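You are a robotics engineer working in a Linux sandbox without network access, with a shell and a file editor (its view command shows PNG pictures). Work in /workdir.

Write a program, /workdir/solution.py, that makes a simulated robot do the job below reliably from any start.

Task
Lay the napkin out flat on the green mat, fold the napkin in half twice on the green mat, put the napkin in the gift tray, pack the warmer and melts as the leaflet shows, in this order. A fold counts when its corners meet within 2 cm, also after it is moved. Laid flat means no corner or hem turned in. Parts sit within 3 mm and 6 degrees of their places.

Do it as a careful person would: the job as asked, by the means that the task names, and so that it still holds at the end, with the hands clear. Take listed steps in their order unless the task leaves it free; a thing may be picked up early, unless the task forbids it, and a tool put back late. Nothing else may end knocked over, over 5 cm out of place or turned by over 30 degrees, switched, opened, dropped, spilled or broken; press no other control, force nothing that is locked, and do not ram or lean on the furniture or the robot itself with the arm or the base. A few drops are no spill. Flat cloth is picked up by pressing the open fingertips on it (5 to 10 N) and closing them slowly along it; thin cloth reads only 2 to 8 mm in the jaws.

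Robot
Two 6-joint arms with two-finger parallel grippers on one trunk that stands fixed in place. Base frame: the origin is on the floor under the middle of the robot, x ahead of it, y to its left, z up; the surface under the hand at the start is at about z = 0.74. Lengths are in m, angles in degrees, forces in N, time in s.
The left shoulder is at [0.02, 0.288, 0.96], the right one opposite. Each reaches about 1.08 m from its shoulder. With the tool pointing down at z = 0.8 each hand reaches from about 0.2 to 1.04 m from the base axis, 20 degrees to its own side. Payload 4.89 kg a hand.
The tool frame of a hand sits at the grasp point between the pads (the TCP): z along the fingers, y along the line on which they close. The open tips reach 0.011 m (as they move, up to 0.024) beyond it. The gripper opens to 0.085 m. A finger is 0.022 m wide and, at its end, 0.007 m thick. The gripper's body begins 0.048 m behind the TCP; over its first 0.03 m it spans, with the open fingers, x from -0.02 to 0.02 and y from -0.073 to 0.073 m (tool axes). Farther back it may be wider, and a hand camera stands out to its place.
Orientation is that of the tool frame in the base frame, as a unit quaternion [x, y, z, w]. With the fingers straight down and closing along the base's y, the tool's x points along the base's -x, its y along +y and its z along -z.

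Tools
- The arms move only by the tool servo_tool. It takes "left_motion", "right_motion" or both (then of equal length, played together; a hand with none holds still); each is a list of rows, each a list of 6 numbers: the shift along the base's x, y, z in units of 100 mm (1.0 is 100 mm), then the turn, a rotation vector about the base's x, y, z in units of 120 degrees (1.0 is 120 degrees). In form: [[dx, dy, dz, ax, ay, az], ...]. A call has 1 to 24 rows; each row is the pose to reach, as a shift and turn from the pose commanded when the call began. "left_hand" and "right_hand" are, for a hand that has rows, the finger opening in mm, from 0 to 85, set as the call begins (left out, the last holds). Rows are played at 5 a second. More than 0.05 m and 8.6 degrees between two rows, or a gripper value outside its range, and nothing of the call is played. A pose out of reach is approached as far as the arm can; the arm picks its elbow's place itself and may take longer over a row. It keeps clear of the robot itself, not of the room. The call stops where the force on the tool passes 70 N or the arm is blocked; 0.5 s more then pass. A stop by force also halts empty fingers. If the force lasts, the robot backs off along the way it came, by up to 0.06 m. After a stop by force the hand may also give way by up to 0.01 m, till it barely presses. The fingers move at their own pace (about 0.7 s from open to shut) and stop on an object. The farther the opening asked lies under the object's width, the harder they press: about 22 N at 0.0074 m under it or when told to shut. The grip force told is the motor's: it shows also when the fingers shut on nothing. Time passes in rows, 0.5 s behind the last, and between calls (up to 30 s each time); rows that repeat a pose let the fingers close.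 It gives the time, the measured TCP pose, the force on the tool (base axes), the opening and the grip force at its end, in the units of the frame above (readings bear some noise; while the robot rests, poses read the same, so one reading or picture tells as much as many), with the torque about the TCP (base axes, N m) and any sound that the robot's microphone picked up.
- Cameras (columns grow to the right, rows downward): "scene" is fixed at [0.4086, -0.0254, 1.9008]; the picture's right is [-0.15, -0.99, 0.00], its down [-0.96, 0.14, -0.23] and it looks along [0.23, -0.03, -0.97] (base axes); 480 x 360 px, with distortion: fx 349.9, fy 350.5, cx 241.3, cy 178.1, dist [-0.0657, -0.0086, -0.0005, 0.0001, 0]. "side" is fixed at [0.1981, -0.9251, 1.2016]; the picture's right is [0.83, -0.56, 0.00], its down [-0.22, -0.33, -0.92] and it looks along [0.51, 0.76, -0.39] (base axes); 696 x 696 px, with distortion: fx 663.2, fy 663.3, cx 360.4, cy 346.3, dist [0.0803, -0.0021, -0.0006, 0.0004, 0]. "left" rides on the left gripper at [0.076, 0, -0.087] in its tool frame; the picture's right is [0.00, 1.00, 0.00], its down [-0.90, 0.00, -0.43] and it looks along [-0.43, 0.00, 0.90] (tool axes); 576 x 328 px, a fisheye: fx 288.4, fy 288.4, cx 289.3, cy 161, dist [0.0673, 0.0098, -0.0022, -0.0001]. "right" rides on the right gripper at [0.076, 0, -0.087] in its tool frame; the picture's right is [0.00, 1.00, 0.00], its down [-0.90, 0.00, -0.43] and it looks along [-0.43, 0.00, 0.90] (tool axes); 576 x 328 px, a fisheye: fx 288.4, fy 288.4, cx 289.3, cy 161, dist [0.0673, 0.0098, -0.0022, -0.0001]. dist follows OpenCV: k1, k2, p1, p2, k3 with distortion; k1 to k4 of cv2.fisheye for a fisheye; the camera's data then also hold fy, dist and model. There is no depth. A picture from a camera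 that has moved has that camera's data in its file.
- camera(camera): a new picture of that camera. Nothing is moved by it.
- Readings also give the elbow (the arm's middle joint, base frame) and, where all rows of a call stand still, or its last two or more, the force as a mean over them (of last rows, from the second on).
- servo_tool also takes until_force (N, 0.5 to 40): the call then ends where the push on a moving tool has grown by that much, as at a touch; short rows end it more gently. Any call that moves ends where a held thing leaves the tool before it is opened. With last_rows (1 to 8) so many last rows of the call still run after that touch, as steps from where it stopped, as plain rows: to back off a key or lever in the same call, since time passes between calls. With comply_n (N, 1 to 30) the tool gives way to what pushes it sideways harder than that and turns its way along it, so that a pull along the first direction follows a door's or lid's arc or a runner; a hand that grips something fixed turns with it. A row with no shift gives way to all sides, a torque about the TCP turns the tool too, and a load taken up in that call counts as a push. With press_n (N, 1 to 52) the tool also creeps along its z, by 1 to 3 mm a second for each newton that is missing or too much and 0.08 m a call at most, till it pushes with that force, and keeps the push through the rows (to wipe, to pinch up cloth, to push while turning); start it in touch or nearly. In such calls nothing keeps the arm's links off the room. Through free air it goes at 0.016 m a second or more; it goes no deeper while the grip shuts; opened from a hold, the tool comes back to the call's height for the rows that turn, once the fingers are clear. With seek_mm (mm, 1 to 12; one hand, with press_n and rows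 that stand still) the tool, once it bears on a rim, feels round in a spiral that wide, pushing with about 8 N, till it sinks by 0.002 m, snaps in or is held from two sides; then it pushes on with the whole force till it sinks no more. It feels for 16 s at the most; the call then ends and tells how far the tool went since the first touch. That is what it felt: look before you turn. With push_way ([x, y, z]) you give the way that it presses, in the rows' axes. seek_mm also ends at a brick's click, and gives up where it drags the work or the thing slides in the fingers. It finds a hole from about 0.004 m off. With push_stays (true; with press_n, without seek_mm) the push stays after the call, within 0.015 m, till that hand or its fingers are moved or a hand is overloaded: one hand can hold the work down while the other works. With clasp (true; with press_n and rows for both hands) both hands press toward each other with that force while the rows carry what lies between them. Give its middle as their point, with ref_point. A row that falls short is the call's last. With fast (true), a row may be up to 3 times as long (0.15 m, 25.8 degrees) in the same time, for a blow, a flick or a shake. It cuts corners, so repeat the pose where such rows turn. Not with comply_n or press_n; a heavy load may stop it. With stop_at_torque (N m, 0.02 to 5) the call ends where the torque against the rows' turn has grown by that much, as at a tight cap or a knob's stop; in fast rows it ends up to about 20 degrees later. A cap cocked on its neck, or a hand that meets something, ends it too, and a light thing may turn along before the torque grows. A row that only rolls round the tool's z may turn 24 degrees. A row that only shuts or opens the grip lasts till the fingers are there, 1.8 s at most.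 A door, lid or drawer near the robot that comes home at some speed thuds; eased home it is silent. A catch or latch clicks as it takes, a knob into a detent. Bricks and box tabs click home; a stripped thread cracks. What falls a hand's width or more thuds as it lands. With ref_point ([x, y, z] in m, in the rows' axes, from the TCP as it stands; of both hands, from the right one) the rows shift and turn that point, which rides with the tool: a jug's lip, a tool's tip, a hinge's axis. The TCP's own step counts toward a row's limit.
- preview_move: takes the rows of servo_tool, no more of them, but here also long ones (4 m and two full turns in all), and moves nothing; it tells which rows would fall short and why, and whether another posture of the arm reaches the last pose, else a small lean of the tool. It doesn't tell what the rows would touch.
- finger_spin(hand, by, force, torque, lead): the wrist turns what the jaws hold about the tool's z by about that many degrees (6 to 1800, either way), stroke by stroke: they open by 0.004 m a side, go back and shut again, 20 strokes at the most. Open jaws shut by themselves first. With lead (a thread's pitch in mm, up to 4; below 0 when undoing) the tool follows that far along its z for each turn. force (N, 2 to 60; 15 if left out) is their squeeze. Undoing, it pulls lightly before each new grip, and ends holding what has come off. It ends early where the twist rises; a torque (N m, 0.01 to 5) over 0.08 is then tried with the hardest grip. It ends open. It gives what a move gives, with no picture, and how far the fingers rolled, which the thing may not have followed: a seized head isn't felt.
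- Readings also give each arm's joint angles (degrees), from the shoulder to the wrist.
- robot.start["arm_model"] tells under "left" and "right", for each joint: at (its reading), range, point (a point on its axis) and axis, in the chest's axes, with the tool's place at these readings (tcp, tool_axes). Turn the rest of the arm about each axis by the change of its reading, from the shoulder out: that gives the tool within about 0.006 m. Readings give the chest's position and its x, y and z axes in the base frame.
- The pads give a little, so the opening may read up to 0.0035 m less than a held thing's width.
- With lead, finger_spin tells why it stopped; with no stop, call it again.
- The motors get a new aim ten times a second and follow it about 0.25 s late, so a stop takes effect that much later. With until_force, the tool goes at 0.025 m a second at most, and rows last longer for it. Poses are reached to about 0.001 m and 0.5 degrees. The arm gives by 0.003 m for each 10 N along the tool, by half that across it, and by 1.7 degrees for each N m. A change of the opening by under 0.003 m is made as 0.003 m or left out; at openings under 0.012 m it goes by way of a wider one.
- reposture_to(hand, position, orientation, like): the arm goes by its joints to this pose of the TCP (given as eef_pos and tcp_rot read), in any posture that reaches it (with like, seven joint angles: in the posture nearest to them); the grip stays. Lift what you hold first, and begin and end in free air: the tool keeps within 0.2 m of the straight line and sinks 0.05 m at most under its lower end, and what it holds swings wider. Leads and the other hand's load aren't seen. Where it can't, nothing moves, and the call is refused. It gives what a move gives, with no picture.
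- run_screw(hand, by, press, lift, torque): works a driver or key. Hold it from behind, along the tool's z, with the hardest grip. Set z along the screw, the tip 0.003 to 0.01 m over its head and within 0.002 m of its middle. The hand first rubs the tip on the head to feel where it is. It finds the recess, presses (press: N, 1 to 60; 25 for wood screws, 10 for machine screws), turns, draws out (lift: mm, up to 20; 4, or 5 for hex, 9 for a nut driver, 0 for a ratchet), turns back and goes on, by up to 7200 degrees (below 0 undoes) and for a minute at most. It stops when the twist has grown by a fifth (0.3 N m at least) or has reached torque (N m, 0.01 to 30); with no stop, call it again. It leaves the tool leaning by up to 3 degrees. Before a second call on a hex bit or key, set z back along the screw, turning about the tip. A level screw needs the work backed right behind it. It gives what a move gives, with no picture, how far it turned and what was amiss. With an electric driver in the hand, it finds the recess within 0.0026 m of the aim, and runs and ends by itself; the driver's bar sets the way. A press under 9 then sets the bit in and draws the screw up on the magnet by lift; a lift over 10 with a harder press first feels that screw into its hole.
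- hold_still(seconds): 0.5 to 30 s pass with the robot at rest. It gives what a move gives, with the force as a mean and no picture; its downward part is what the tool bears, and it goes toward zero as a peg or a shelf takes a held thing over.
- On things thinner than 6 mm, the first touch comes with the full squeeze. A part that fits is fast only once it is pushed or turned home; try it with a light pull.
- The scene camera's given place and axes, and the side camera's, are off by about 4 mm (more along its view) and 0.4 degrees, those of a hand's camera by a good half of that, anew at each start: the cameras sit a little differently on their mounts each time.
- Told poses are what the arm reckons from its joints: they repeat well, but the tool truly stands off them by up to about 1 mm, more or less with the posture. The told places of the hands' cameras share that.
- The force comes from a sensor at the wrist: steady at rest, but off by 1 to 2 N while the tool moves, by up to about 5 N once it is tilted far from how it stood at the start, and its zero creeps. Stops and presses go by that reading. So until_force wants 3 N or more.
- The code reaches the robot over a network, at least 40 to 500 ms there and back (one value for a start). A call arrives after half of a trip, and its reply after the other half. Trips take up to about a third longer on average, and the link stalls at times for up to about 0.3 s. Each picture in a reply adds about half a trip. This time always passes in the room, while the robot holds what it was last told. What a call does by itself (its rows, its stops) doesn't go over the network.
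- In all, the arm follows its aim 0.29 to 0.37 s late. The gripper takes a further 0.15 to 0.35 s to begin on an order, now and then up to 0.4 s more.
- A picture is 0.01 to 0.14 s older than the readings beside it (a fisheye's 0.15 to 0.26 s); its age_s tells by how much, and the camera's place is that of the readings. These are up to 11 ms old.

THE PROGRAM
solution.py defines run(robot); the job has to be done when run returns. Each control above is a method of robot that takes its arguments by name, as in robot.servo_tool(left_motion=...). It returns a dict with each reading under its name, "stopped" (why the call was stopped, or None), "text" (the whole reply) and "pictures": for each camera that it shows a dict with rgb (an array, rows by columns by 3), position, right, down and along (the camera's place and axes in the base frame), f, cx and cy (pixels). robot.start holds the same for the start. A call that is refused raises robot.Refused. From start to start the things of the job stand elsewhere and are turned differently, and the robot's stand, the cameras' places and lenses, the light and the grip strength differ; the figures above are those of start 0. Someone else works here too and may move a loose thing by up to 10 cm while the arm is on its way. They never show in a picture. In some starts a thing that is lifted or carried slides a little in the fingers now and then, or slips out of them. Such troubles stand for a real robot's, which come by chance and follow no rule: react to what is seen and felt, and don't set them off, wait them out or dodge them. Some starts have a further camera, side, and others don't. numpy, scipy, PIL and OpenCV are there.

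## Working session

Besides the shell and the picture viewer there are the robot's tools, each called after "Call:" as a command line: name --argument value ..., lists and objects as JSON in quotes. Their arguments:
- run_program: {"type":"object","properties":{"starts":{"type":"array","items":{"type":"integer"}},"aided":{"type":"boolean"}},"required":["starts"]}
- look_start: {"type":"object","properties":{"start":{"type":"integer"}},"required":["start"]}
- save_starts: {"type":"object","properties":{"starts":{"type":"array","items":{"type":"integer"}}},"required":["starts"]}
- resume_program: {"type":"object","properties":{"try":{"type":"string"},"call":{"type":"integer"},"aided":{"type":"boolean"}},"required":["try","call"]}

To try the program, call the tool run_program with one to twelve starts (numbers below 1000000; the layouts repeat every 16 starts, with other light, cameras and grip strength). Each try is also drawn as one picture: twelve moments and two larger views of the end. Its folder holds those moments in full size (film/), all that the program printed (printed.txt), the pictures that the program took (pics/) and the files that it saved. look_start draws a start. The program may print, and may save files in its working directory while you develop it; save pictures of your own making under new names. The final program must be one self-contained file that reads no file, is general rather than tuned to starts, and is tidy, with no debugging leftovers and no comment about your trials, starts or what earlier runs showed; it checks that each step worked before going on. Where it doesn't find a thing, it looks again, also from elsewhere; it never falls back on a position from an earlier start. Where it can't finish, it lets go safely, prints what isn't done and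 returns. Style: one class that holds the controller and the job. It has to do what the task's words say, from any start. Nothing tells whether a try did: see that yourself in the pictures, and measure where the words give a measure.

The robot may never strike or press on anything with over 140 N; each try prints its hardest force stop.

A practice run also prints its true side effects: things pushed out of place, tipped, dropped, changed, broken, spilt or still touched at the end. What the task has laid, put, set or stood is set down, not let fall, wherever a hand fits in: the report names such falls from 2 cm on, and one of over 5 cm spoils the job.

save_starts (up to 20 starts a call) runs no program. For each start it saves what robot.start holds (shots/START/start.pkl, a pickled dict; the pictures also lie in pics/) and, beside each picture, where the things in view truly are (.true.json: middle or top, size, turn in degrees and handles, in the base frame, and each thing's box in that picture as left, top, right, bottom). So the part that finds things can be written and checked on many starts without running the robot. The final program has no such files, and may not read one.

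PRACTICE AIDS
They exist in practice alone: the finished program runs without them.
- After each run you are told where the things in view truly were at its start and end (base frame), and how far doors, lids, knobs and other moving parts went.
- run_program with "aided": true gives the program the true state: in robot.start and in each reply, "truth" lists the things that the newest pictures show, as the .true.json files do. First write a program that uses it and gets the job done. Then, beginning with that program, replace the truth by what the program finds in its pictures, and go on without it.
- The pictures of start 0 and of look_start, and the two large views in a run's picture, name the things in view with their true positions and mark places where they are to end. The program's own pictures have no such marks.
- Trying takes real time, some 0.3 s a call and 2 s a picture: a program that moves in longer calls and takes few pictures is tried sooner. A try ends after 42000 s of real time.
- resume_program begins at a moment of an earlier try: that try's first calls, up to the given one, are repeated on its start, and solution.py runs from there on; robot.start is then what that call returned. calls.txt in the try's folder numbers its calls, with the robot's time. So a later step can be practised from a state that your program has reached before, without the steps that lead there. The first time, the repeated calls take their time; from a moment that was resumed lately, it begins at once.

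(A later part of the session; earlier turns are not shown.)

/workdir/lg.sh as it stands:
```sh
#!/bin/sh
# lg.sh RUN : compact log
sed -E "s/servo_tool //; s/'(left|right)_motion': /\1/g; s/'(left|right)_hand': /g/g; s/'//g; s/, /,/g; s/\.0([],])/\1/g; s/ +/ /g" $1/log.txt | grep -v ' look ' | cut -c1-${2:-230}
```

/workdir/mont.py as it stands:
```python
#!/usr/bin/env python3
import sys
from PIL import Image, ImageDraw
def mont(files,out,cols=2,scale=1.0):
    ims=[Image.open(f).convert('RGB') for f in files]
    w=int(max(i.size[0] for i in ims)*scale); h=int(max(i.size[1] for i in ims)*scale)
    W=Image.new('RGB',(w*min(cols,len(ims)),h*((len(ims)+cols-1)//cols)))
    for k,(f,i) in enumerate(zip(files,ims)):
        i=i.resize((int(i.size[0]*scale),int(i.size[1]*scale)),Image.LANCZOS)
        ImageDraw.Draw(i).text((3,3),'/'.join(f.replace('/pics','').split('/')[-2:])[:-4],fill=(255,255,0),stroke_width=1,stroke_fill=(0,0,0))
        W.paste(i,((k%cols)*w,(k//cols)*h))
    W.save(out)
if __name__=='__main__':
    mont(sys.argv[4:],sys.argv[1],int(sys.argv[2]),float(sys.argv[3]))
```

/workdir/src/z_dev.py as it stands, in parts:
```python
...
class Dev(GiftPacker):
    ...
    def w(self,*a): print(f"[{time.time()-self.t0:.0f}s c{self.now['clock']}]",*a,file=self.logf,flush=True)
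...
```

Call:
run_program --starts '[0,1,4,5,12,3]' --aided true

```text
start 0: the program ran to its end; ended at 78 s after 43 calls; force stops 0; side effects: none; picture: runs/035_start0/film.png
truly, at the start (base frame, m): napkin middle [0.656, 0.025, 0.761], its own corners [[0.571, 0.098, 0.744], [0.616, -0.027, 0.741], [0.626, 0.018, 0.798], [0.782, -0.001, 0.741]], 22% lying open; green mat top [0.698, 0.098, 0.74], turned -90.0 degrees; gift tray top [0.585, -0.257, 0.758], turned -90.0 degrees; beeswax tealight middle [0.576, -0.491, 0.764], turned 82.0 degrees; melt warmer middle [0.647, -0.421, 0.781], turned 72.0 degrees; warmer dish middle [0.765, -0.538, 0.762], turned 105.0 degrees; pink wax melt middle [0.69, -0.522, 0.762], turned -168.0 degrees; green wax melt middle [0.548, -0.424, 0.762], turned -122.0 degrees; orange wax melt middle [0.72, -0.461, 0.762], turned 161.0 degrees; purple wax melt middle [0.635, -0.543, 0.762], turned 88.0 degrees; red wax melt middle [0.494, -0.531, 0.762], turned -80.0 degrees; gift board middle [0.636, -0.372, 0.746], turned -90.0 degrees; gift tray middle [0.632, -0.257, 0.765], turned -90.0 degrees
truly, at the end (base frame, m): napkin middle [0.656, 0.025, 0.761], its own corners [[0.571, 0.098, 0.744], [0.616, -0.027, 0.741], [0.626, 0.018, 0.798], [0.782, -0.001, 0.741]], 22% lying open; green mat top [0.698, 0.098, 0.74], turned -90.0 degrees; gift tray top [0.585, -0.257, 0.758], turned -90.0 degrees; beeswax tealight middle [0.576, -0.491, 0.764], turned 82.0 degrees; melt warmer middle [0.647, -0.421, 0.781], turned 72.0 degrees; warmer dish middle [0.765, -0.538, 0.762], turned 105.0 degrees; pink wax melt middle [0.69, -0.522, 0.762], turned -168.0 degrees; green wax melt middle [0.548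, -0.424, 0.762], turned -122.0 degrees; orange wax melt middle [0.72, -0.461, 0.762], turned 161.0 degrees; purple wax melt middle [0.635, -0.543, 0.762], turned 88.0 degrees; red wax melt middle [0.494, -0.531, 0.762], turned -80.0 degrees; gift tray middle [0.632, -0.257, 0.765], turned -90.0 degrees; gift board middle [0.636, -0.372, 0.746], turned -90.0 degrees; gift leaflet middle [0.97, -0.304, 0.873], turned -92.0 degrees
[0.7  0.09] s0.12 ok s0.113 ok s0.106 ok swing[12  5] ok bay[12  5] ok back[9 3] BAD bay[9 3] BAD back[6 2] BAD bay[6 2] BAD

start 1: the program ran to its end; ended at 74 s after 43 calls; force stops 0; side effects: none; picture: runs/035_start1/film.png
truly, at the start (base frame, m): napkin middle [0.806, 0.08, 0.762], its own corners [[0.712, 0.128, 0.741], [0.775, 0.023, 0.741], [0.767, 0.044, 0.778], [0.95, 0.137, 0.741]], 23% lying open; green mat top [0.798, 0.148, 0.74], turned -90.0 degrees; gift tray top [0.685, -0.207, 0.758], turned -90.0 degrees; beeswax tealight middle [0.638, -0.377, 0.764], turned -90.0 degrees; melt warmer middle [0.819, -0.397, 0.781], turned -90.0 degrees; warmer dish middle [0.833, -0.477, 0.762], turned -19.0 degrees; pink wax melt middle [0.881, -0.359, 0.762], turned -55.0 degrees; green wax melt middle [0.729, -0.372, 0.762], turned -90.0 degrees; orange wax melt middle [0.659, -0.512, 0.762], turned -90.0 degrees; purple wax melt middle [0.691, -0.423, 0.762], turned -19.0 degrees; red wax melt middle [0.569, -0.381, 0.762], turned 104.0 degrees; gift tray middle [0.732, -0.207, 0.765], turned -90.0 degrees; gift board middle [0.736, -0.322, 0.746], turned -90.0 degrees; gift leaflet middle [1.047, -0.301, 0.873], turned -86.0 degrees
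truly, at the end (base frame, m): napkin middle [0.806, 0.08, 0.762], its own corners [[0.712, 0.128, 0.741], [0.775, 0.023, 0.741], [0.767, 0.044, 0.778], [0.95, 0.137, 0.741]], 23% lying open; green mat top [0.798, 0.148, 0.74], turned -90.0 degrees; gift tray top [0.685, -0.207, 0.758], turned -90.0 degrees; beeswax tealight middle [0.638, -0.377, 0.764], turned -90.0 degrees; melt warmer middle [0.819, -0.397, 0.781], turned -90.0 degrees; warmer dish middle [0.833, -0.477, 0.762], turned -19.0 degrees; pink wax melt middle [0.881, -0.359, 0.762], turned -55.0 degrees; green wax melt middle [0.729, -0.372, 0.762], turned -90.0 degrees; orange wax melt middle [0.659, -0.512, 0.762], turned -90.0 degrees; purple wax melt middle [0.691, -0.423, 0.762], turned -19.0 degrees; red wax melt middle [0.569, -0.381, 0.762], turned 104.0 degrees; gift tray middle [0.732, -0.207, 0.765], turned -90.0 degrees; gift board middle [0.736, -0.322, 0.746], turned -90.0 degrees; gift leaflet middle [1.047, -0.301, 0.873], turned -86.0 degrees
[0.79 0.15] s0.12 ok s0.113 ok s0.106 ok swing[12  5] ok bay[12  5] ok back[9 3] BAD bay[9 3] BAD back[6 2] BAD bay[6 2] BAD

start 4: the program ran to its end; ended at 95 s after 43 calls; force stops 0; side effects: none; picture: runs/035_start4/film.png
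truly, at the start (base frame, m): napkin middle [0.788, 0.305, 0.762], its own corners [[0.717, 0.354, 0.748], [0.738, 0.261, 0.741], [0.724, 0.298, 0.748], [0.841, 0.342, 0.781]], 18% lying open; green mat top [0.748, 0.298, 0.74], turned -90.0 degrees; gift tray top [0.635, -0.057, 0.758], turned -90.0 degrees; beeswax tealight middle [0.588, -0.227, 0.764], turned -90.0 degrees; melt warmer middle [0.811, -0.226, 0.781], turned -159.0 degrees; warmer dish middle [0.769, -0.347, 0.762], turned -90.0 degrees; pink wax melt middle [0.679, -0.362, 0.762], turned -90.0 degrees; green wax melt middle [0.737, -0.232, 0.762], turned 13.0 degrees; orange wax melt middle [0.651, -0.298, 0.762], turned 160.0 degrees; purple wax melt middle [0.702, -0.305, 0.762], turned -172.0 degrees; red wax melt middle [0.532, -0.409, 0.762], turned 41.0 degrees; gift board middle [0.686, -0.172, 0.746], turned -90.0 degrees; gift tray middle [0.682, -0.057, 0.765], turned -90.0 degrees; gift leaflet middle [1.041, -0.185, 0.873], turned -74.0 degrees; blue t-shirt middle [0.877, -0.547, 0.775], its own corners (two of the hem, then the upper outer ends) [[0.796, -0.542, 0.742], [0.872, -0.524, 0.741], [0.893, -0.645, 0.741], [0.816, -0.474, 0.743]], the middle of its top edge [0.969, -0.6, 0.742], 17% lying open
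truly, at the end (base frame, m): napkin middle [0.788, 0.305, 0.762], its own corners [[0.717, 0.354, 0.748], [0.738, 0.261, 0.741], [0.724, 0.298, 0.748], [0.841, 0.342, 0.781]], 18% lying open; green mat top [0.748, 0.298, 0.74], turned -90.0 degrees; gift tray top [0.635, -0.057, 0.758], turned -90.0 degrees; beeswax tealight middle [0.588, -0.227, 0.764], turned -90.0 degrees; melt warmer middle [0.811, -0.226, 0.781], turned -159.0 degrees; warmer dish middle [0.769, -0.347, 0.762], turned -90.0 degrees; pink wax melt middle [0.679, -0.362, 0.762], turned -90.0 degrees; green wax melt middle [0.737, -0.232, 0.762], turned 13.0 degrees; orange wax melt middle [0.651, -0.298, 0.762], turned 160.0 degrees; purple wax melt middle [0.702, -0.305, 0.762], turned -172.0 degrees; red wax melt middle [0.532, -0.409, 0.762], turned 41.0 degrees; gift tray middle [0.682, -0.057, 0.765], turned -90.0 degrees; gift board middle [0.686, -0.172, 0.746], turned -90.0 degrees; gift leaflet middle [1.041, -0.185, 0.873], turned -74.0 degrees
[0.75 0.3 ] s0.12 ok s0.113 ok s0.106 ok swing[12  5] ok bay[12  5] ok back[9 3] ok bay[9 3] ok back[6 2] BAD bay[6 2] BAD

start 5: the program ran to its end; ended at 77 s after 43 calls; force stops 0; side effects: none; picture: runs/035_start5/film.png
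truly, at the start (base frame, m): napkin middle [0.742, 0.257, 0.763], its own corners [[0.656, 0.305, 0.742], [0.71, 0.211, 0.741], [0.683, 0.242, 0.76], [0.885, 0.238, 0.741]], 21% lying open; green mat top [0.798, 0.248, 0.74], turned -90.0 degrees; gift tray top [0.685, -0.107, 0.758], turned -90.0 degrees; beeswax tealight middle [0.638, -0.277, 0.764], turned -90.0 degrees; melt warmer middle [0.804, -0.285, 0.781], turned 76.0 degrees; warmer dish middle [0.87, -0.397, 0.762], turned -110.0 degrees; pink wax melt middle [0.728, -0.265, 0.762], turned -11.0 degrees; green wax melt middle [0.657, -0.376, 0.762], turned -68.0 degrees; orange wax melt middle [0.888, -0.315, 0.762], turned -149.0 degrees; purple wax melt middle [0.716, -0.315, 0.762], turned -23.0 degrees; red wax melt middle [0.624, -0.474, 0.756], turned 122.0 degrees; gift board middle [0.736, -0.222, 0.746], turned -90.0 degrees; gift tray middle [0.732, -0.107, 0.765], turned -90.0 degrees
truly, at the end (base frame, m): napkin middle [0.742, 0.257, 0.763], its own corners [[0.656, 0.305, 0.742], [0.71, 0.211, 0.741], [0.683, 0.242, 0.76], [0.885, 0.238, 0.741]], 21% lying open; green mat top [0.798, 0.248, 0.74], turned -90.0 degrees; gift tray top [0.685, -0.107, 0.758], turned -90.0 degrees; beeswax tealight middle [0.638, -0.277, 0.764], turned -90.0 degrees; melt warmer middle [0.804, -0.285, 0.781], turned 76.0 degrees; warmer dish middle [0.87, -0.397, 0.762], turned -110.0 degrees; pink wax melt middle [0.728, -0.265, 0.762], turned -11.0 degrees; green wax melt middle [0.657, -0.376, 0.762], turned -68.0 degrees; orange wax melt middle [0.888, -0.315, 0.762], turned -149.0 degrees; purple wax melt middle [0.716, -0.315, 0.762], turned -23.0 degrees; red wax melt middle [0.624, -0.474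, 0.756], turned 122.0 degrees; gift tray middle [0.732, -0.107, 0.765], turned -90.0 degrees; gift board middle [0.736, -0.222, 0.746], turned -90.0 degrees; gift leaflet middle [1.089, -0.21, 0.873], turned -79.0 degrees
[0.8  0.25] s0.12 ok s0.113 ok s0.106 ok swing[12  5] ok bay[12  5] ok back[9 3] BAD bay[9 3] BAD back[6 2] BAD bay[6 2] BAD

start 12: the program ran to its end; ended at 76 s after 43 calls; force stops 0; side effects: none; picture: runs/035_start12/film.png
truly, at the start (base frame, m): napkin middle [0.615, 0.292, 0.763], its own corners [[0.543, 0.35, 0.743], [0.581, 0.238, 0.741], [0.591, 0.274, 0.801], [0.759, 0.303, 0.741]], 23% lying open; green mat top [0.598, 0.248, 0.74], turned -90.0 degrees; gift tray top [0.485, -0.107, 0.758], turned -90.0 degrees; beeswax tealight middle [0.69, -0.369, 0.764], turned 170.0 degrees; melt warmer middle [0.619, -0.297, 0.781], turned -90.0 degrees; warmer dish middle [0.619, -0.397, 0.762], turned -90.0 degrees; pink wax melt middle [0.468, -0.327, 0.762], turned 128.0 degrees; green wax melt middle [0.448, -0.381, 0.762], turned -81.0 degrees; orange wax melt middle [0.531, -0.4, 0.762], turned -59.0 degrees; purple wax melt middle [0.523, -0.324, 0.762], turned 85.0 degrees; red wax melt middle [0.398, -0.4, 0.762], turned -180.0 degrees; gift tray middle [0.532, -0.107, 0.765], turned -90.0 degrees; gift board middle [0.536, -0.222, 0.746], turned -90.0 degrees; gift leaflet middle [0.88, -0.136, 0.873], turned -99.0 degrees
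truly, at the end (base frame, m): napkin middle [0.615, 0.292, 0.763], its own corners [[0.543, 0.35, 0.743], [0.581, 0.238, 0.741], [0.591, 0.274, 0.801], [0.759, 0.303, 0.741]], 23% lying open; green mat top [0.598, 0.248, 0.74], turned -90.0 degrees; gift tray top [0.485, -0.107, 0.758], turned -90.0 degrees; beeswax tealight middle [0.69, -0.369, 0.764], turned 170.0 degrees; melt warmer middle [0.619, -0.297, 0.781], turned -90.0 degrees; warmer dish middle [0.619, -0.397, 0.762], turned -90.0 degrees; pink wax melt middle [0.468, -0.327, 0.762], turned 128.0 degrees; green wax melt middle [0.448, -0.381, 0.762], turned -81.0 degrees; orange wax melt middle [0.531, -0.4, 0.762], turned -59.0 degrees; purple wax melt middle [0.523, -0.324, 0.762], turned 85.0 degrees; red wax melt middle [0.398, -0.4, 0.762], turned -180.0 degrees; gift tray middle [0.532, -0.107, 0.765], turned -90.0 degrees; gift board middle [0.536, -0.222, 0.746], turned -90.0 degrees; gift leaflet middle [0.88, -0.136, 0.873], turned -99.0 degrees
[0.59 0.24] s0.12 ok s0.113 ok s0.106 ok swing[12  5] ok bay[12  5] ok back[9 3] ok bay[9 3] BAD back[6 2] BAD bay[6 2] BAD

start 3: the program ran to its end; ended at 75 s after 43 calls; force stops 0; side effects: none; picture: runs/035_start3/film.png
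truly, at the start (base frame, m): napkin middle [0.622, 0.118, 0.765], its own corners [[0.561, 0.192, 0.753], [0.588, 0.094, 0.741], [0.559, 0.118, 0.771], [0.707, 0.107, 0.779]], 17% lying open; green mat top [0.648, 0.098, 0.74], turned -90.0 degrees; gift tray top [0.535, -0.257, 0.758], turned -90.0 degrees; beeswax tealight middle [0.502, -0.446, 0.764], turned -140.0 degrees; melt warmer middle [0.709, -0.466, 0.781], turned 17.0 degrees; warmer dish middle [0.624, -0.527, 0.762], turned -170.0 degrees; pink wax melt middle [0.557, -0.549, 0.762], turned -90.0 degrees; green wax melt middle [0.639, -0.448, 0.762], turned -47.0 degrees; orange wax melt middle [0.536, -0.502, 0.762], turned 97.0 degrees; purple wax melt middle [0.575, -0.406, 0.762], turned 141.0 degrees; red wax melt middle [0.449, -0.53, 0.762], turned -137.0 degrees; gift board middle [0.586, -0.372, 0.746], turned -90.0 degrees; gift tray middle [0.582, -0.257, 0.765], turned -90.0 degrees; gift leaflet middle [0.937, -0.357, 0.873], turned -78.0 degrees
truly, at the end (base frame, m): napkin middle [0.622, 0.118, 0.765], its own corners [[0.561, 0.192, 0.753], [0.588, 0.094, 0.741], [0.559, 0.118, 0.771], [0.707, 0.107, 0.779]], 17% lying open; green mat top [0.648, 0.098, 0.74], turned -90.0 degrees; gift tray top [0.535, -0.257, 0.758], turned -90.0 degrees; beeswax tealight middle [0.502, -0.446, 0.764], turned -140.0 degrees; melt warmer middle [0.709, -0.466, 0.781], turned 17.0 degrees; warmer dish middle [0.624, -0.527, 0.762], turned -170.0 degrees; pink wax melt middle [0.557, -0.549, 0.762], turned -90.0 degrees; green wax melt middle [0.639, -0.448, 0.762], turned -47.0 degrees; orange wax melt middle [0.536, -0.502, 0.762], turned 97.0 degrees; purple wax melt middle [0.575, -0.406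, 0.762], turned 141.0 degrees; red wax melt middle [0.449, -0.53, 0.762], turned -137.0 degrees; gift tray middle [0.582, -0.257, 0.765], turned -90.0 degrees; gift board middle [0.586, -0.372, 0.746], turned -90.0 degrees; gift leaflet middle [0.937, -0.357, 0.873], turned -78.0 degrees
[0.65 0.09] s0.12 ok s0.113 ok s0.106 ok swing[12  5] ok bay[12  5] ok back[9 3] BAD bay[9 3] BAD back[6 2] BAD bay[6 2] BAD
```

```bash
cd /workdir; python3 - <<'P'
import re,glob
for d in sorted(glob.glob('runs/034_start*')):
    L=open(d+'/log.txt').read().split('\n')
    i=[k for k,l in enumerate(L) if 'SEEN 2' in l]
    if not i: continue
    out=[]
    for l in L[i[0]:]:
        if 'landed' in l: break
        if "'left_motion'" in l and "'right_motion'" in l:
            out.append(' '.join(f"{float(w)*1000:.1f}/{float(g):.0f}" for w,g in re.findall(r' w([\d.-]+) g([\d.]+)',l)))
    print(d[-2:],L[0][-5:],' | '.join(out[-6:]))
P
grep -n "N2[1-4]" runs/034_start53/log.txt | cut -c1-100; grep -n "look" runs/034_start53/log.txt | sed -n 38,62p | tr '\n' ' '; ls runs/034_start53/pics | sed -n 80,120p | tr '\n' ' '
```

```text
53  0.06 51.2/3 52.1/5 | 32.3/2 34.0/3 | 15.1/3 15.1/3 | 10.1/33 9.7/30 | 10.1/34 8.8/27 | 10.1/34 8.8/27
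54  0.06 50.0/6 49.7/5 | 32.0/0 32.0/3 | 15.1/5 14.0/3 | 12.1/21 4.9/6 | 8.8/14 3.2/2 | 8.5/14 3.2/3
56  0.05 45.2/2 45.2/3 | 28.9/2 30.4/2 | 16.0/3 17.5/4 | 6.5/10 8.0/19 | 4.6/6 4.2/21 | 4.6/6 4.2/21
57  0.05 44.5/3 44.7/2 | 29.5/2 29.5/3 | 10.0/15 15.5/2 | 4.0/40 10.0/38 | 3.2/40 3.2/12 | 3.2/39 3.2/11
58  0.05 45.1/3 43.2/3 | 28.0/1 28.8/2 | 16.3/3 14.7/4 | 6.4/13 6.4/7 | 3.2/23 3.2/23 | 3.2/23 3.2/23
60  0.06 51.5/4 51.2/3 | 32.8/2 32.8/2 | 14.0/2 14.0/4 | 5.7/26 3.9/37 | 4.4/38 3.9/38 | 4.4/38 3.9/38
62  0.06 51.1/3 51.1/3 | 32.9/2 32.5/1 | 14.0/3 13.6/3 | 8.0/38 3.5/44 | 3.8/44 3.5/44 | 3.8/44 3.5/44
63  0.06 51.6/3 52.8/4 | 32.8/2 33.9/1 | 15.7/2 15.7/3 | 9.9/32 7.5/8 | 9.9/31 6.1/4 | 9.9/31 6.1/4
176:[1777s c234.9] N21 ends [[-11.0, 9.5], [-6.5, -154.0], [-16.2, 14.7], [-10.5, -153.2]]  TRUE ope
186:[1927s c246.3] N22 swept 0.0101 0.0097  TRUE open 0.19 top 0.77 [[145, 21, 2], [144, 14, 19], [1
191:[1987s c250.2] N23 swung  TRUE open 0.2 top 0.776 [[-171, 14, 1], [-168, 3, 20], [-169, -4, 16],
198:[2008s c251.2] N24 landed  TRUE open 0.2 top 0.781 [[-172, 7, 1], [-169, -3, 20], [-169, -10, 15
160:[1728s c219.4]    look right 38 164:[1750s c225.0]    look left 39 168:[1757s c227.5]    look right 40 171:[1767s c231.4]    look right 41 174:[1776s c234.9]    look left 42 175:[1777s c234.9]    look right 43 184:[1924s c246.3]    look left 44 185:[1927s c246.3]    look right 45 190:[1987s c250.2]    look side 46 195:[2002s c251.2]    look left 47 196:[2005s c251.2]    look right 48 197:[2008s c251.2]    look side 49 204:[2121s c258.6]    look left 50 205:[2123s c258.6]    look right 51 210:[2153s c266.8]    look right 52 213:[2160s c269.2]    look left 53 217:[2168s c271.7]    look right 54 220:[2180s c275.7]    look right 55 223:[2191s c279.4]    look left 56 224:[2193s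 c279.4]    look right 57 232:[2312s c288.8]    look left 58 233:[2315s c288.8]    look right 59 238:[2393s c292.5]    look side 60 243:[2414s c293.5]    look left 61 244:[2417s c293.5]    look right 62 155_right.png 161_left.json 161_left.png 162_right.json 162_right.png 165_left.json 165_left.png 169_right.json 169_right.png 172_right.json 172_right.png 174_left.json 174_left.png 175_right.json 175_right.png 184_left.json 184_left.png 185_right.json 185_right.png 187_side.json 187_side.png 189_left.json 189_left.png 190_right.json 190_right.png 191_side.json 191_side.png 198_left.json 198_left.png 199_right.json 199_right.png 203_right.json 203_right.png 206_left.json 206_left.png 209_right.json 209_right.png 212_right.json 212_right.png 214_left.json 214_left.png 
```

```bash
cd /workdir && python3 - <<'P'
import glob,cv2,numpy as np,re
ims=[]
for s in (53,54,63,60,62,57):
    d=f'runs/034_start{s}'
    L=open(d+'/log.txt').read().split('\n')
    i=[k for k,l in enumerate(L) if 'SEEN 2' in l][0]
    j=[k for k in range(i,len(L)) if 'swept' in L[k]][0]
    n=int(L[j-1].split()[-1])
    fs=sorted(f for f in glob.glob(d+'/pics/*.png') if not f.split('/')[-1].startswith('000'))
    row=[cv2.resize(cv2.imread(f)[110:328,130:450],None,fx=1.5,fy=1.5,interpolation=cv2.INTER_CUBIC) for f in fs[n-2:n]]
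    ims.append(np.hstack(row))
cv2.imwrite('v/a.png',np.vstack([np.hstack(ims[k:k+2]) for k in (0,2,4)]))
P
```

```text
(no output)
```

View /workdir/v/a.png

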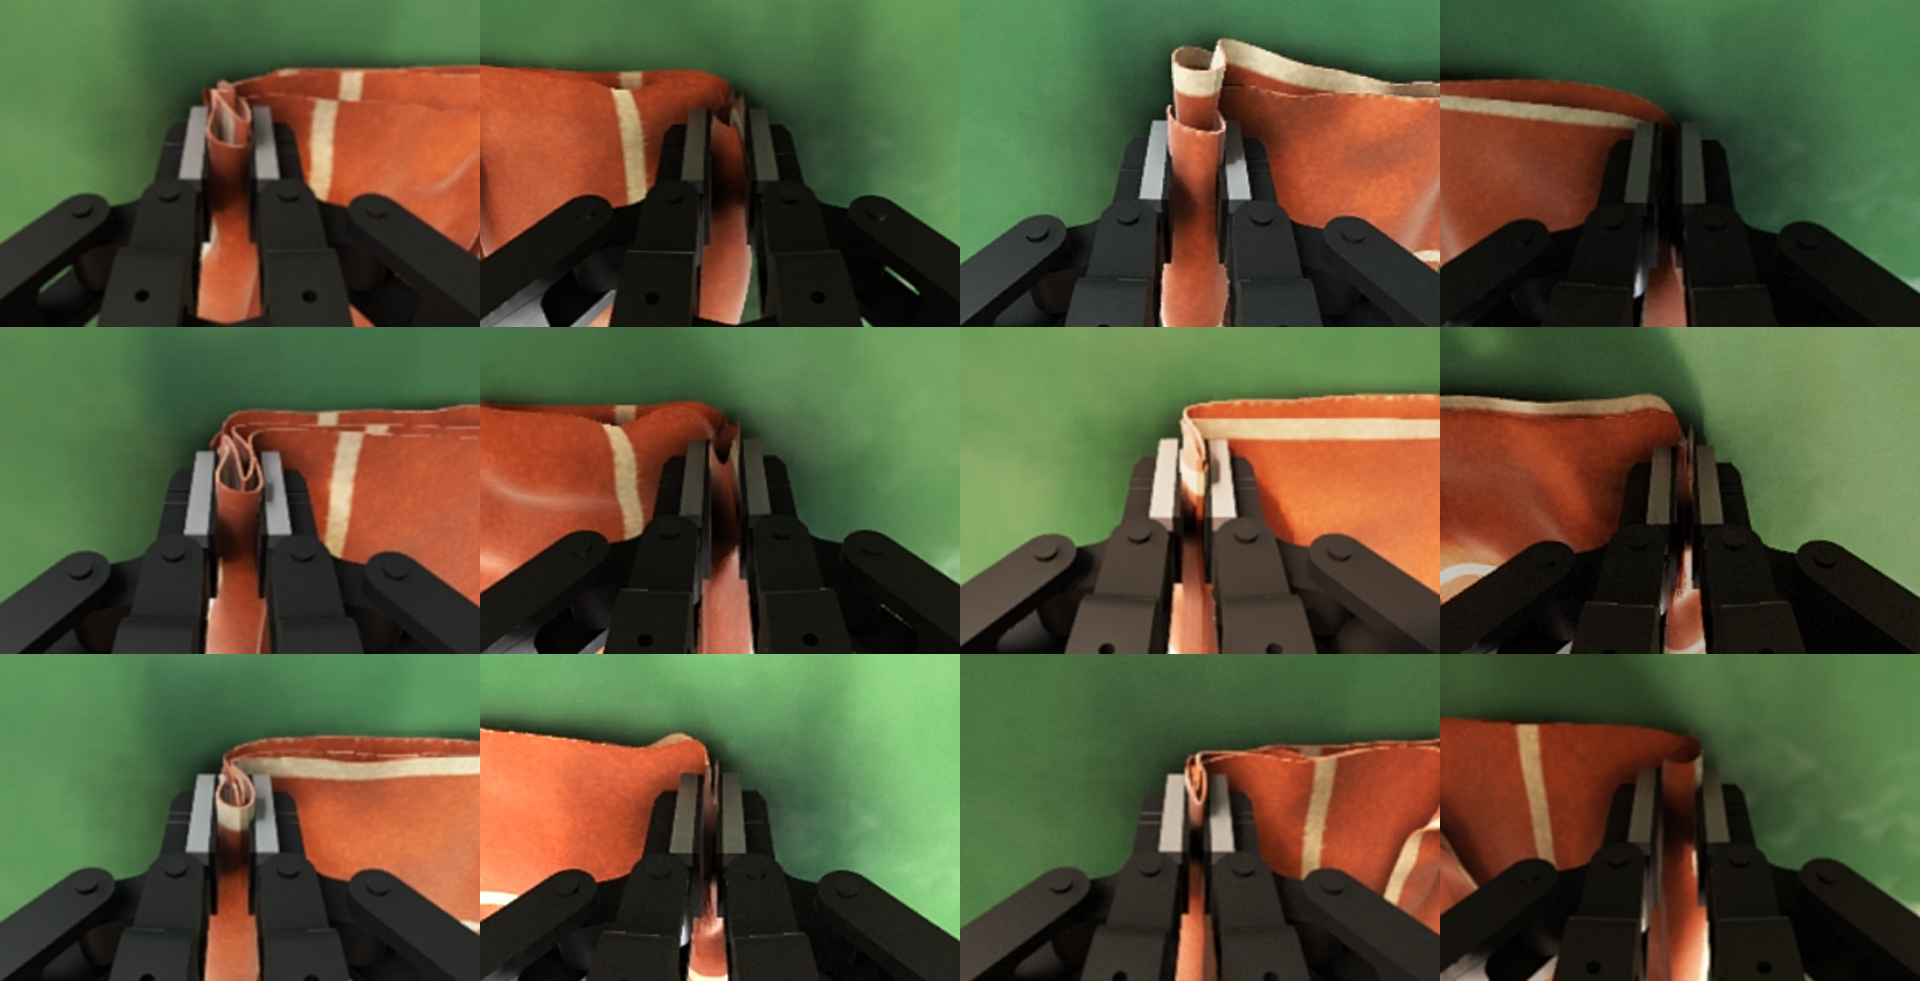

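```bash
cd /workdir && grep -h "SEEN [01]" runs/034_start*/log.txt | cut -c8-130; echo; grep -h "SEEN None" runs/034_start*/log.txt | awk '{ if ($6<1.6 && $7<1.6 && $8<1.6 && $9<1.6) print }' | cut -c8-200
```

```text
c440.0] N20 SEEN 0 0.2 0.6 0.4 0.7 [326 329 322 311] 0.013 area 0.1089 TRUE open 0.95 top 0.754 [[156, -155, 5], [117, 147,
c475.2] N23 SEEN 1 0.6 0.7 0.3 0.5 [155 336 162 332] 0.007 area 0.0570 TRUE open 0.49 top 0.762 [[145, 13, 9], [123, 1, 10]
c169.0] N9 SEEN 0 0.1 0.2 0.5 0.4 [333 327 329 330] 0.006 area 0.1113 TRUE open 0.97 top 0.752 [[123, 187, 1], [-210, 186, 
c195.7] N12 SEEN 1 0.3 0.1 0.2 0.6 [165 335 165 333] 0.005 area 0.0571 TRUE open 0.49 top 0.752 [[144, 16, 6], [-189, 23, 3
c189.2] N9 SEEN 0 0.4 0.2 0.4 0.1 [323 320 323 327] 0.006 area 0.1067 TRUE open 0.95 top 0.752 [[129, -150, 1], [-197, -149
c255.6] N15 SEEN 0 0.4 0.4 0.6 0.3 [329 321 326 327] 0.007 area 0.1088 TRUE open 0.97 top 0.749 [[150, 159, 3], [149, -169,
c283.6] N18 SEEN 1 0.4 0.1 0.3 0.2 [162 339 165 333] 0.005 area 0.0565 TRUE open 0.5 top 0.752 [[146, 19, 3], [141, 13, 1],
c303.7] N22 SEEN 1 0.6 0.5 0.5 0.2 [156 332 164 317] 0.008 area 0.0547 TRUE open 0.48 top 0.759 [[136, 24, 4], [135, 14, 1]
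c409.0] N20 SEEN 0 0.9 0.4 0.4 0.3 [320 331 330 325] 0.012 area 0.1084 TRUE open 0.95 top 0.757 [[115, 201, 8], [132, -130,
c441.5] N23 SEEN 1 0.3 0.1 0.2 0.1 [161 341 165 335] 0.005 area 0.0568 TRUE open 0.5 top 0.752 [[144, 52, 7], [143, 48, 1],
c464.9] N27 SEEN 1 0.3 0.7 0.2 0.2 [159 330 165 329] 0.006 area 0.0557 TRUE open 0.49 top 0.754 [[142, 44, 7], [142, 40, 1]
c486.9] N31 SEEN 1 0.8 1.0 0.2 0.2 [149 332 164 316] 0.013 area 0.0540 TRUE open 0.48 top 0.762 [[135, 34, 7], [135, 30, 1]
c197.8] N12 SEEN 0 0.1 0.3 0.3 0.3 [327 323 333 328] 0.004 area 0.1094 TRUE open 0.95 top 0.759 [[-198, -139, 19], [126, -1
c227.2] N15 SEEN 1 0.2 0.2 0.2 0.3 [164 341 167 332] 0.006 area 0.0572 TRUE open 0.51 top 0.753 [[-196, 44, 1], [139, 46, 2
c244.1] N19 SEEN 1 1.1 0.4 0.2 0.2 [158 326 167 315] 0.011 area 0.0554 TRUE open 0.48 top 0.757 [[-171, 35, 1], [134, 51, 3
c265.9] N15 SEEN 0 0.2 1.1 0.2 1.1 [324 329 330 314] 0.013 area 0.1101 TRUE open 0.96 top 0.751 [[-158, 181, 11], [-172, -1
c347.1] N21 SEEN 0 0.7 0.2 0.4 0.3 [327 328 329 326] 0.008 area 0.1105 TRUE open 0.97 top 0.751 [[-171, -183, 10], [161, -1
c377.2] N24 SEEN 1 0.6 0.3 0.4 0.1 [161 338 165 336] 0.009 area 0.0579 TRUE open 0.51 top 0.752 [[-202, 11, 1], [133, 16, 1
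c179.6] N9 SEEN 0 0.6 0.3 0.7 0.3 [329 326 318 324] 0.014 area 0.1087 TRUE open 0.94 top 0.753 [[124, 180, 1], [-203, 177, 
c207.4] N12 SEEN 1 0.2 0.3 0.3 2.2 [161 341 156 347] 0.023 area 0.0594 TRUE open 0.52 top 0.754 [[153, 33, 1], [-176, 52, 4
c192.0] N9 SEEN 0 0.5 0.4 0.8 0.2 [332 320 324 326] 0.007 area 0.1089 TRUE open 0.96 top 0.754 [[152, -145, 1], [138, 184, 
c220.8] N12 SEEN 1 0.5 0.1 0.3 1.0 [167 339 155 332] 0.011 area 0.0566 TRUE open 0.5 top 0.755 [[146, 11, 1], [137, 19, 1],
c184.1] N10 SEEN 0 0.1 0.3 0.5 0.2 [330 330 327 333] 0.005 area 0.1109 TRUE open 0.99 top 0.758 [[147, -154, 18], [146, 170
c210.8] N13 SEEN 1 0.2 0.1 0.2 0.1 [167 341 165 332] 0.004 area 0.0573 TRUE open 0.51 top 0.752 [[141, 18, 1], [143, 22, 6]
c226.0] N12 SEEN 0 0.5 0.3 0.6 0.3 [327 330 330 332] 0.007 area 0.1105 TRUE open 0.98 top 0.752 [[149, 155, 12], [-182, 145
c254.8] N15 SEEN 1 0.6 0.1 0.1 0.1 [161 333 164 345] 0.008 area 0.0574 TRUE open 0.51 top 0.756 [[141, 49, 16], [-190, 51, 

c392.4] N17 SEEN None 1.3 0.7 0.5 0.3 [316 319 330 311] 0.018 area 0.1035 TRUE open 0.91 top 0.755 [[-196, -143, 3], [123, -120, 1], [98, 210, 8], [-213, 173, 2]]
c476.7] N59 SEEN None 0.8 0.9 0.5 0.3 [134 163 145 154] 0.012 area 0.0246 TRUE open 0.22 top 0.768 [[-201, -109, 1], [-197, -138, 1], [-197, -144, 8], [-175, -124, 1]]
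c214.0] N12 SEEN None 0.4 0.2 0.3 0.2 [305 324 312 327] 0.010 area 0.1035 TRUE open 0.93 top 0.754 [[131, -138, 1], [-197, -141, 4], [-213, 165, 8], [115, 175, 10]]
c298.0] N14 SEEN None 1.2 0.9 0.4 0.7 [310 329 314 284] 0.021 area 0.0923 TRUE open 0.81 top 0.765 [[-211, -139, 4], [-161, 177, 1], [105, 179, 1], [120, -133, 2]]
c355.1] N17 SEEN None 0.1 1.5 0.4 0.3 [264 339 327 330] 0.026 area 0.1037 TRUE open 0.92 top 0.757 [[146, -168, 8], [-148, -71, 1], [-182, 168, 1], [151, 160, 1]]
127.2] N7 SEEN None 0.7 0.2 0.6 0.1 [330 324 334 304] 0.011 area 0.1088 TRUE open 0.95 top 0.765 [[-194, -145, 18], [131, -129, 1], [108, 204, 1], [-194, 176, 1]]
c166.6] N9 SEEN None 0.4 0.2 0.5 1.3 [327 325 323 325] 0.019 area 0.1048 TRUE open 0.92 top 0.756 [[-169, -153, 16], [155, -111, 1], [113, 206, 16], [-207, 170, 1]]
c189.5] N9 SEEN None 0.8 0.2 1.3 0.3 [320 317 311 327] 0.017 area 0.1047 TRUE open 0.91 top 0.766 [[118, 174, 13], [-196, 161, 1], [-210, -146, 3], [98, -123, 1]]
c226.1] N12 SEEN None 0.9 0.9 1.1 0.2 [326 329 305 297] 0.017 area 0.1025 TRUE open 0.89 top 0.76 [[113, 199, 13], [-164, 161, 1], [-207, -137, 4], [98, -105, 1]]
c290.3] N18 SEEN None 0.3 1.2 0.2 1.0 [308 324 308 316] 0.012 area 0.1047 TRUE open 0.91 top 0.756 [[-162, 168, 11], [-167, -139, 1], [154, -155, 10], [149, 141, 1]]
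c236.7] N12 SEEN None 0.4 0.6 0.4 0.4 [326 337 282 328] 0.007 area 0.1014 TRUE open 0.88 top 0.758 [[114, -87, 2], [122, 167, 1], [-207, 183, 3], [-207, -145, 11]]
c292.4] N15 SEEN None 0.4 0.1 0.3 0.2 [329 293 326 290] 0.004 area 0.0970 TRUE open 0.85 top 0.754 [[120, 157, 2], [-135, 169, 1], [-154, -159, 2], [114, -164, 3]]
c332.7] N18 SEEN None 0.4 0.1 0.5 0.3 [325 297 328 292] 0.010 area 0.0974 TRUE open 0.86 top 0.757 [[113, 151, 3], [-161, 135, 1], [-143, -193, 1], [139, -153, 1]]
c369.4] N20 SEEN None 0.3 0.4 0.6 0.4 [317 287 330 283] 0.008 area 0.0922 TRUE open 0.81 top 0.757 [[87, 156, 3], [-176, 120, 7], [-143, -196, 1], [127, -147, 1]]
c411.4] N23 SEEN None 0.3 0.1 0.3 0.3 [328 296 332 288] 0.007 area 0.0973 TRUE open 0.85 top 0.761 [[120, 166, 2], [-133, 172, 2], [-152, -156, 1], [123, -151, 1]]
c334.4] N18 SEEN None 1.4 0.3 0.9 0.9 [323 312 302 307] 0.021 area 0.0998 TRUE open 0.87 top 0.767 [[104, 192, 2], [-182, 193, 1], [-201, -134, 6], [114, -116, 1]]
c457.6] N50 SEEN None 0.7 0.7 0.6 1.5 [148 161 132 161] 0.014 area 0.0256 TRUE open 0.23 top 0.766 [[-159, -24, 1], [-157, -3, 1], [-162, -1, 18], [-169, -11, 16]]
c440.4] N44 SEEN None 0.3 0.9 0.8 0.4 [129 164 135 157] 0.017 area 0.0236 TRUE open 0.21 top 0.782 [[-65, -171, 15], [-72, -176, 8], [-63, -177, 35], [-108, -181, 1]]
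```

```bash
cd /workdir && ./lg.sh runs/033_start32 220 | awk '/P tealight/{f=1} f' | head -60; ls runs/033_start32/pics | tail -30 | tr '\n' ' '
```

```text
[3212s c376.5] P tealight stance [576.9,-489.9,761] tilt 1 [(np.float64(0.81),1,-121),(np.float64(0.81),1,-134),(np.float64(0.81),1,-138)] TRUE [0.576,-0.491,0.764] 0 err [0.9,1.1,-3]
[3221s c379.8] {right8,g52.0} |r [0.5776,-0.4897,0.804][0,-0,-0] F[-0.2,-0.2,0.4] w0.0525 g0.0
[3225s c381] {right1} |r [0.5775,-0.4897,0.804][0,-0,-0] F[0.1,-0.4,0.4] w0.0525 g0.1
[3227s c381] P tealight last [577,-489.7,761] tilt 1 0.75 TRUE [0.576,-0.491,0.764] 0 err [1,1.3,-3]
[3235s c383.5] {until_force: 8,right5} |r [0.5765,-0.4898,0.7864][-0,-0,0] F[0.2,-0.8,0.8] w0.0525 g0.0
[3248s c385.9] {right1,g30.0} |r [0.5765,-0.4898,0.7865][-0,-0,0] F[0.2,-0.7,0.6] w0.0371 g30.4
[3267s c388.9] {right15} STOP stopped in row 11 (right hand): the held thing left the tool; the commanded pose is now the measured one |r [0.6832,-0.3138,0.8554][0,-0,0] F[0.6,-0.6,0.2] w0.0299 g0.0
[3267s c388.9] TEXT stopped in row 11 (right hand): the held thing left the tool; the commanded pose is now the measured one
[3271s c390.4] {right1,g42.5} |r [0.6834,-0.3137,0.8555][0,-0,0] F[0.1,-0.8,0.3] w0.0429 g0.0
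[3276s c392.2] {right4} |r [0.6829,-0.3137,0.8906][0,-0,0] F[0.2,-0.9,0.3] w0.0429 g0.1
[3282s c394.6] {right7,g85.0} |r [0.6828,-0.3137,0.8539][-40,0,-0] F[0,-0.7,0.8] w0.0853 g0.1
[3284s c395.7] {right1} |r [0.6828,-0.3138,0.8541][-40,0,-0] F[-0.1,-0.9,1] w0.0853 g0.0
[3290s c397.3] {right1,g85.0} |r [0.6836,-0.341,0.8539][-40,-0,0] F[0.3,-0.1,0] w0.0853 g0.0
[3293s c398.5] {right1} |r [0.6836,-0.341,0.8538][-40,-0,0] F[0.7,-0.2,-0.2] w0.0853 g0.1
[3303s c402.4] {right12,g85.0} |r [0.6835,-0.3415,0.854][40,-0,-0] F[0.5,-0.2,0] w0.0853 g0.1
[3306s c403.5] {right1} |r [0.6835,-0.3415,0.854][40,-0,-0] F[0.5,-0.2,-0.2] w0.0853 g0.0
[3308s c403.5] P tealight stance None [(np.float64(0.81),1,-121),(np.float64(0.81),1,-134),(np.float64(0.81),1,-138)] TRUE [0.672,-0.338,0.778] 85
[3314s c406.6] {right8} |r [0.5456,-0.4496,1.1007][-0,1,0] F[0.6,-1.2,-0.4] w0.0853 g0.1
[3318s c407.7] {right1} |r [0.5457,-0.4494,1.1004][-0,0,0] F[0.6,-1.2,-0.3] w0.0853 g0.2
[3331s c410.9] {right8,g85.0} |r [0.6864,-0.5103,1.0302][50,0,-0] F[0.2,-0.5,-0.3] w0.0853 g0.1
[3334s c412] {right1} |r [0.6861,-0.5102,1.0301][50,0,-0] F[-0.1,-0.4,-0.6] w0.0853 g0.0
[3348s c416.4] {right14,g85.0} |r [0.6855,-0.2904,1.0297][-50,0,0] F[0.2,-0.4,0.4] w0.0853 g0.0
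[3351s c417.6] {right1} |r [0.6855,-0.2904,1.0297][-50,0,0] F[0.1,-0.2,0.3] w0.0853 g0.1
[3360s c420.7] {right8} |r [0.5464,-0.4504,1.1][-0,0,-0] F[0.6,0.3,0.2] w0.0853 g0.1
[3363s c421.9] {right1} |r [0.5466,-0.4502,1.0998][-0,0,0] F[0.8,0,-0.1] w0.0853 g0.1
[3372s c425.3] {right8,g85.0} |r [0.6859,-0.5103,1.03][50,-0,-0] F[0.5,-0.4,0] w0.0853 g0.0
[3375s c426.5] {right1} |r [0.6856,-0.5102,1.03][50,0,-0] F[0.5,-0.3,0.3] w0.0853 g0.1
[3387s c431.1] {right14,g85.0} |r [0.6863,-0.2893,1.03][-50,0,0] F[-0.2,-0.8,0.1] w0.0853 g0.1
[3390s c432.3] {right1} |r [0.6863,-0.2895,1.0301][-50,1,0] F[-0.2,-1,0.6] w0.0853 g0.0
[3399s c435.1] {right5,g85.0} |r [0.6786,-0.3378,0.8547][-40,-0,0] F[0.2,0,-0.1] w0.0853 g0.1
[3403s c436.3] {right1} |r [0.6783,-0.3379,0.8539][-40,-0,0] F[0.1,-0.1,-0.2] w0.0853 g0.1
[3416s c439.9] {right11,g85.0} |r [0.6786,-0.338,0.8539][40,0,0] F[0.5,-0.9,0.7] w0.0853 g0.0
[3420s c441.1] {right1} |r [0.6786,-0.338,0.8539][40,0,0] F[0.9,-0.4,0.7] w0.0853 g0.1
[3422s c441.1] P tealight stance None [(np.float64(0.81),1,-121),(np.float64(0.81),1,-134),(np.float64(0.81),1,-138)] TRUE [0.672,-0.338,0.778] 85
[3431s c443.9] {left7,right7} |l [0.5858,0.36,1.0003][-0,-0,-0] F[-0.3,-0.5,-0.3] w0.036 g0.0 |r [0.5362,-0.3503,1.0005][-0,0,0] F[0.6,0,-0.1] w0.0853 g0.1
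223_right.json 223_right.png 227_right.json 227_right.png 230_right.json 230_right.png 233_right.json 233_right.png 242_right.json 242_right.png 245_right.json 245_right.png 248_right.json 248_right.png 251_right.json 251_right.png 255_right.json 255_right.png 258_right.json 258_right.png 261_right.json 261_right.png 264_right.json 264_right.png 267_right.json 267_right.png 271_right.json 271_right.png 274_right.json 274_right.png 
```

```bash
cd /workdir && python3 mont.py v/a.png 3 1 $(for k in 242 245 248 251 271 274; do echo runs/033_start32/pics/${k}_right.png; done)
```

```text
(no output)
```

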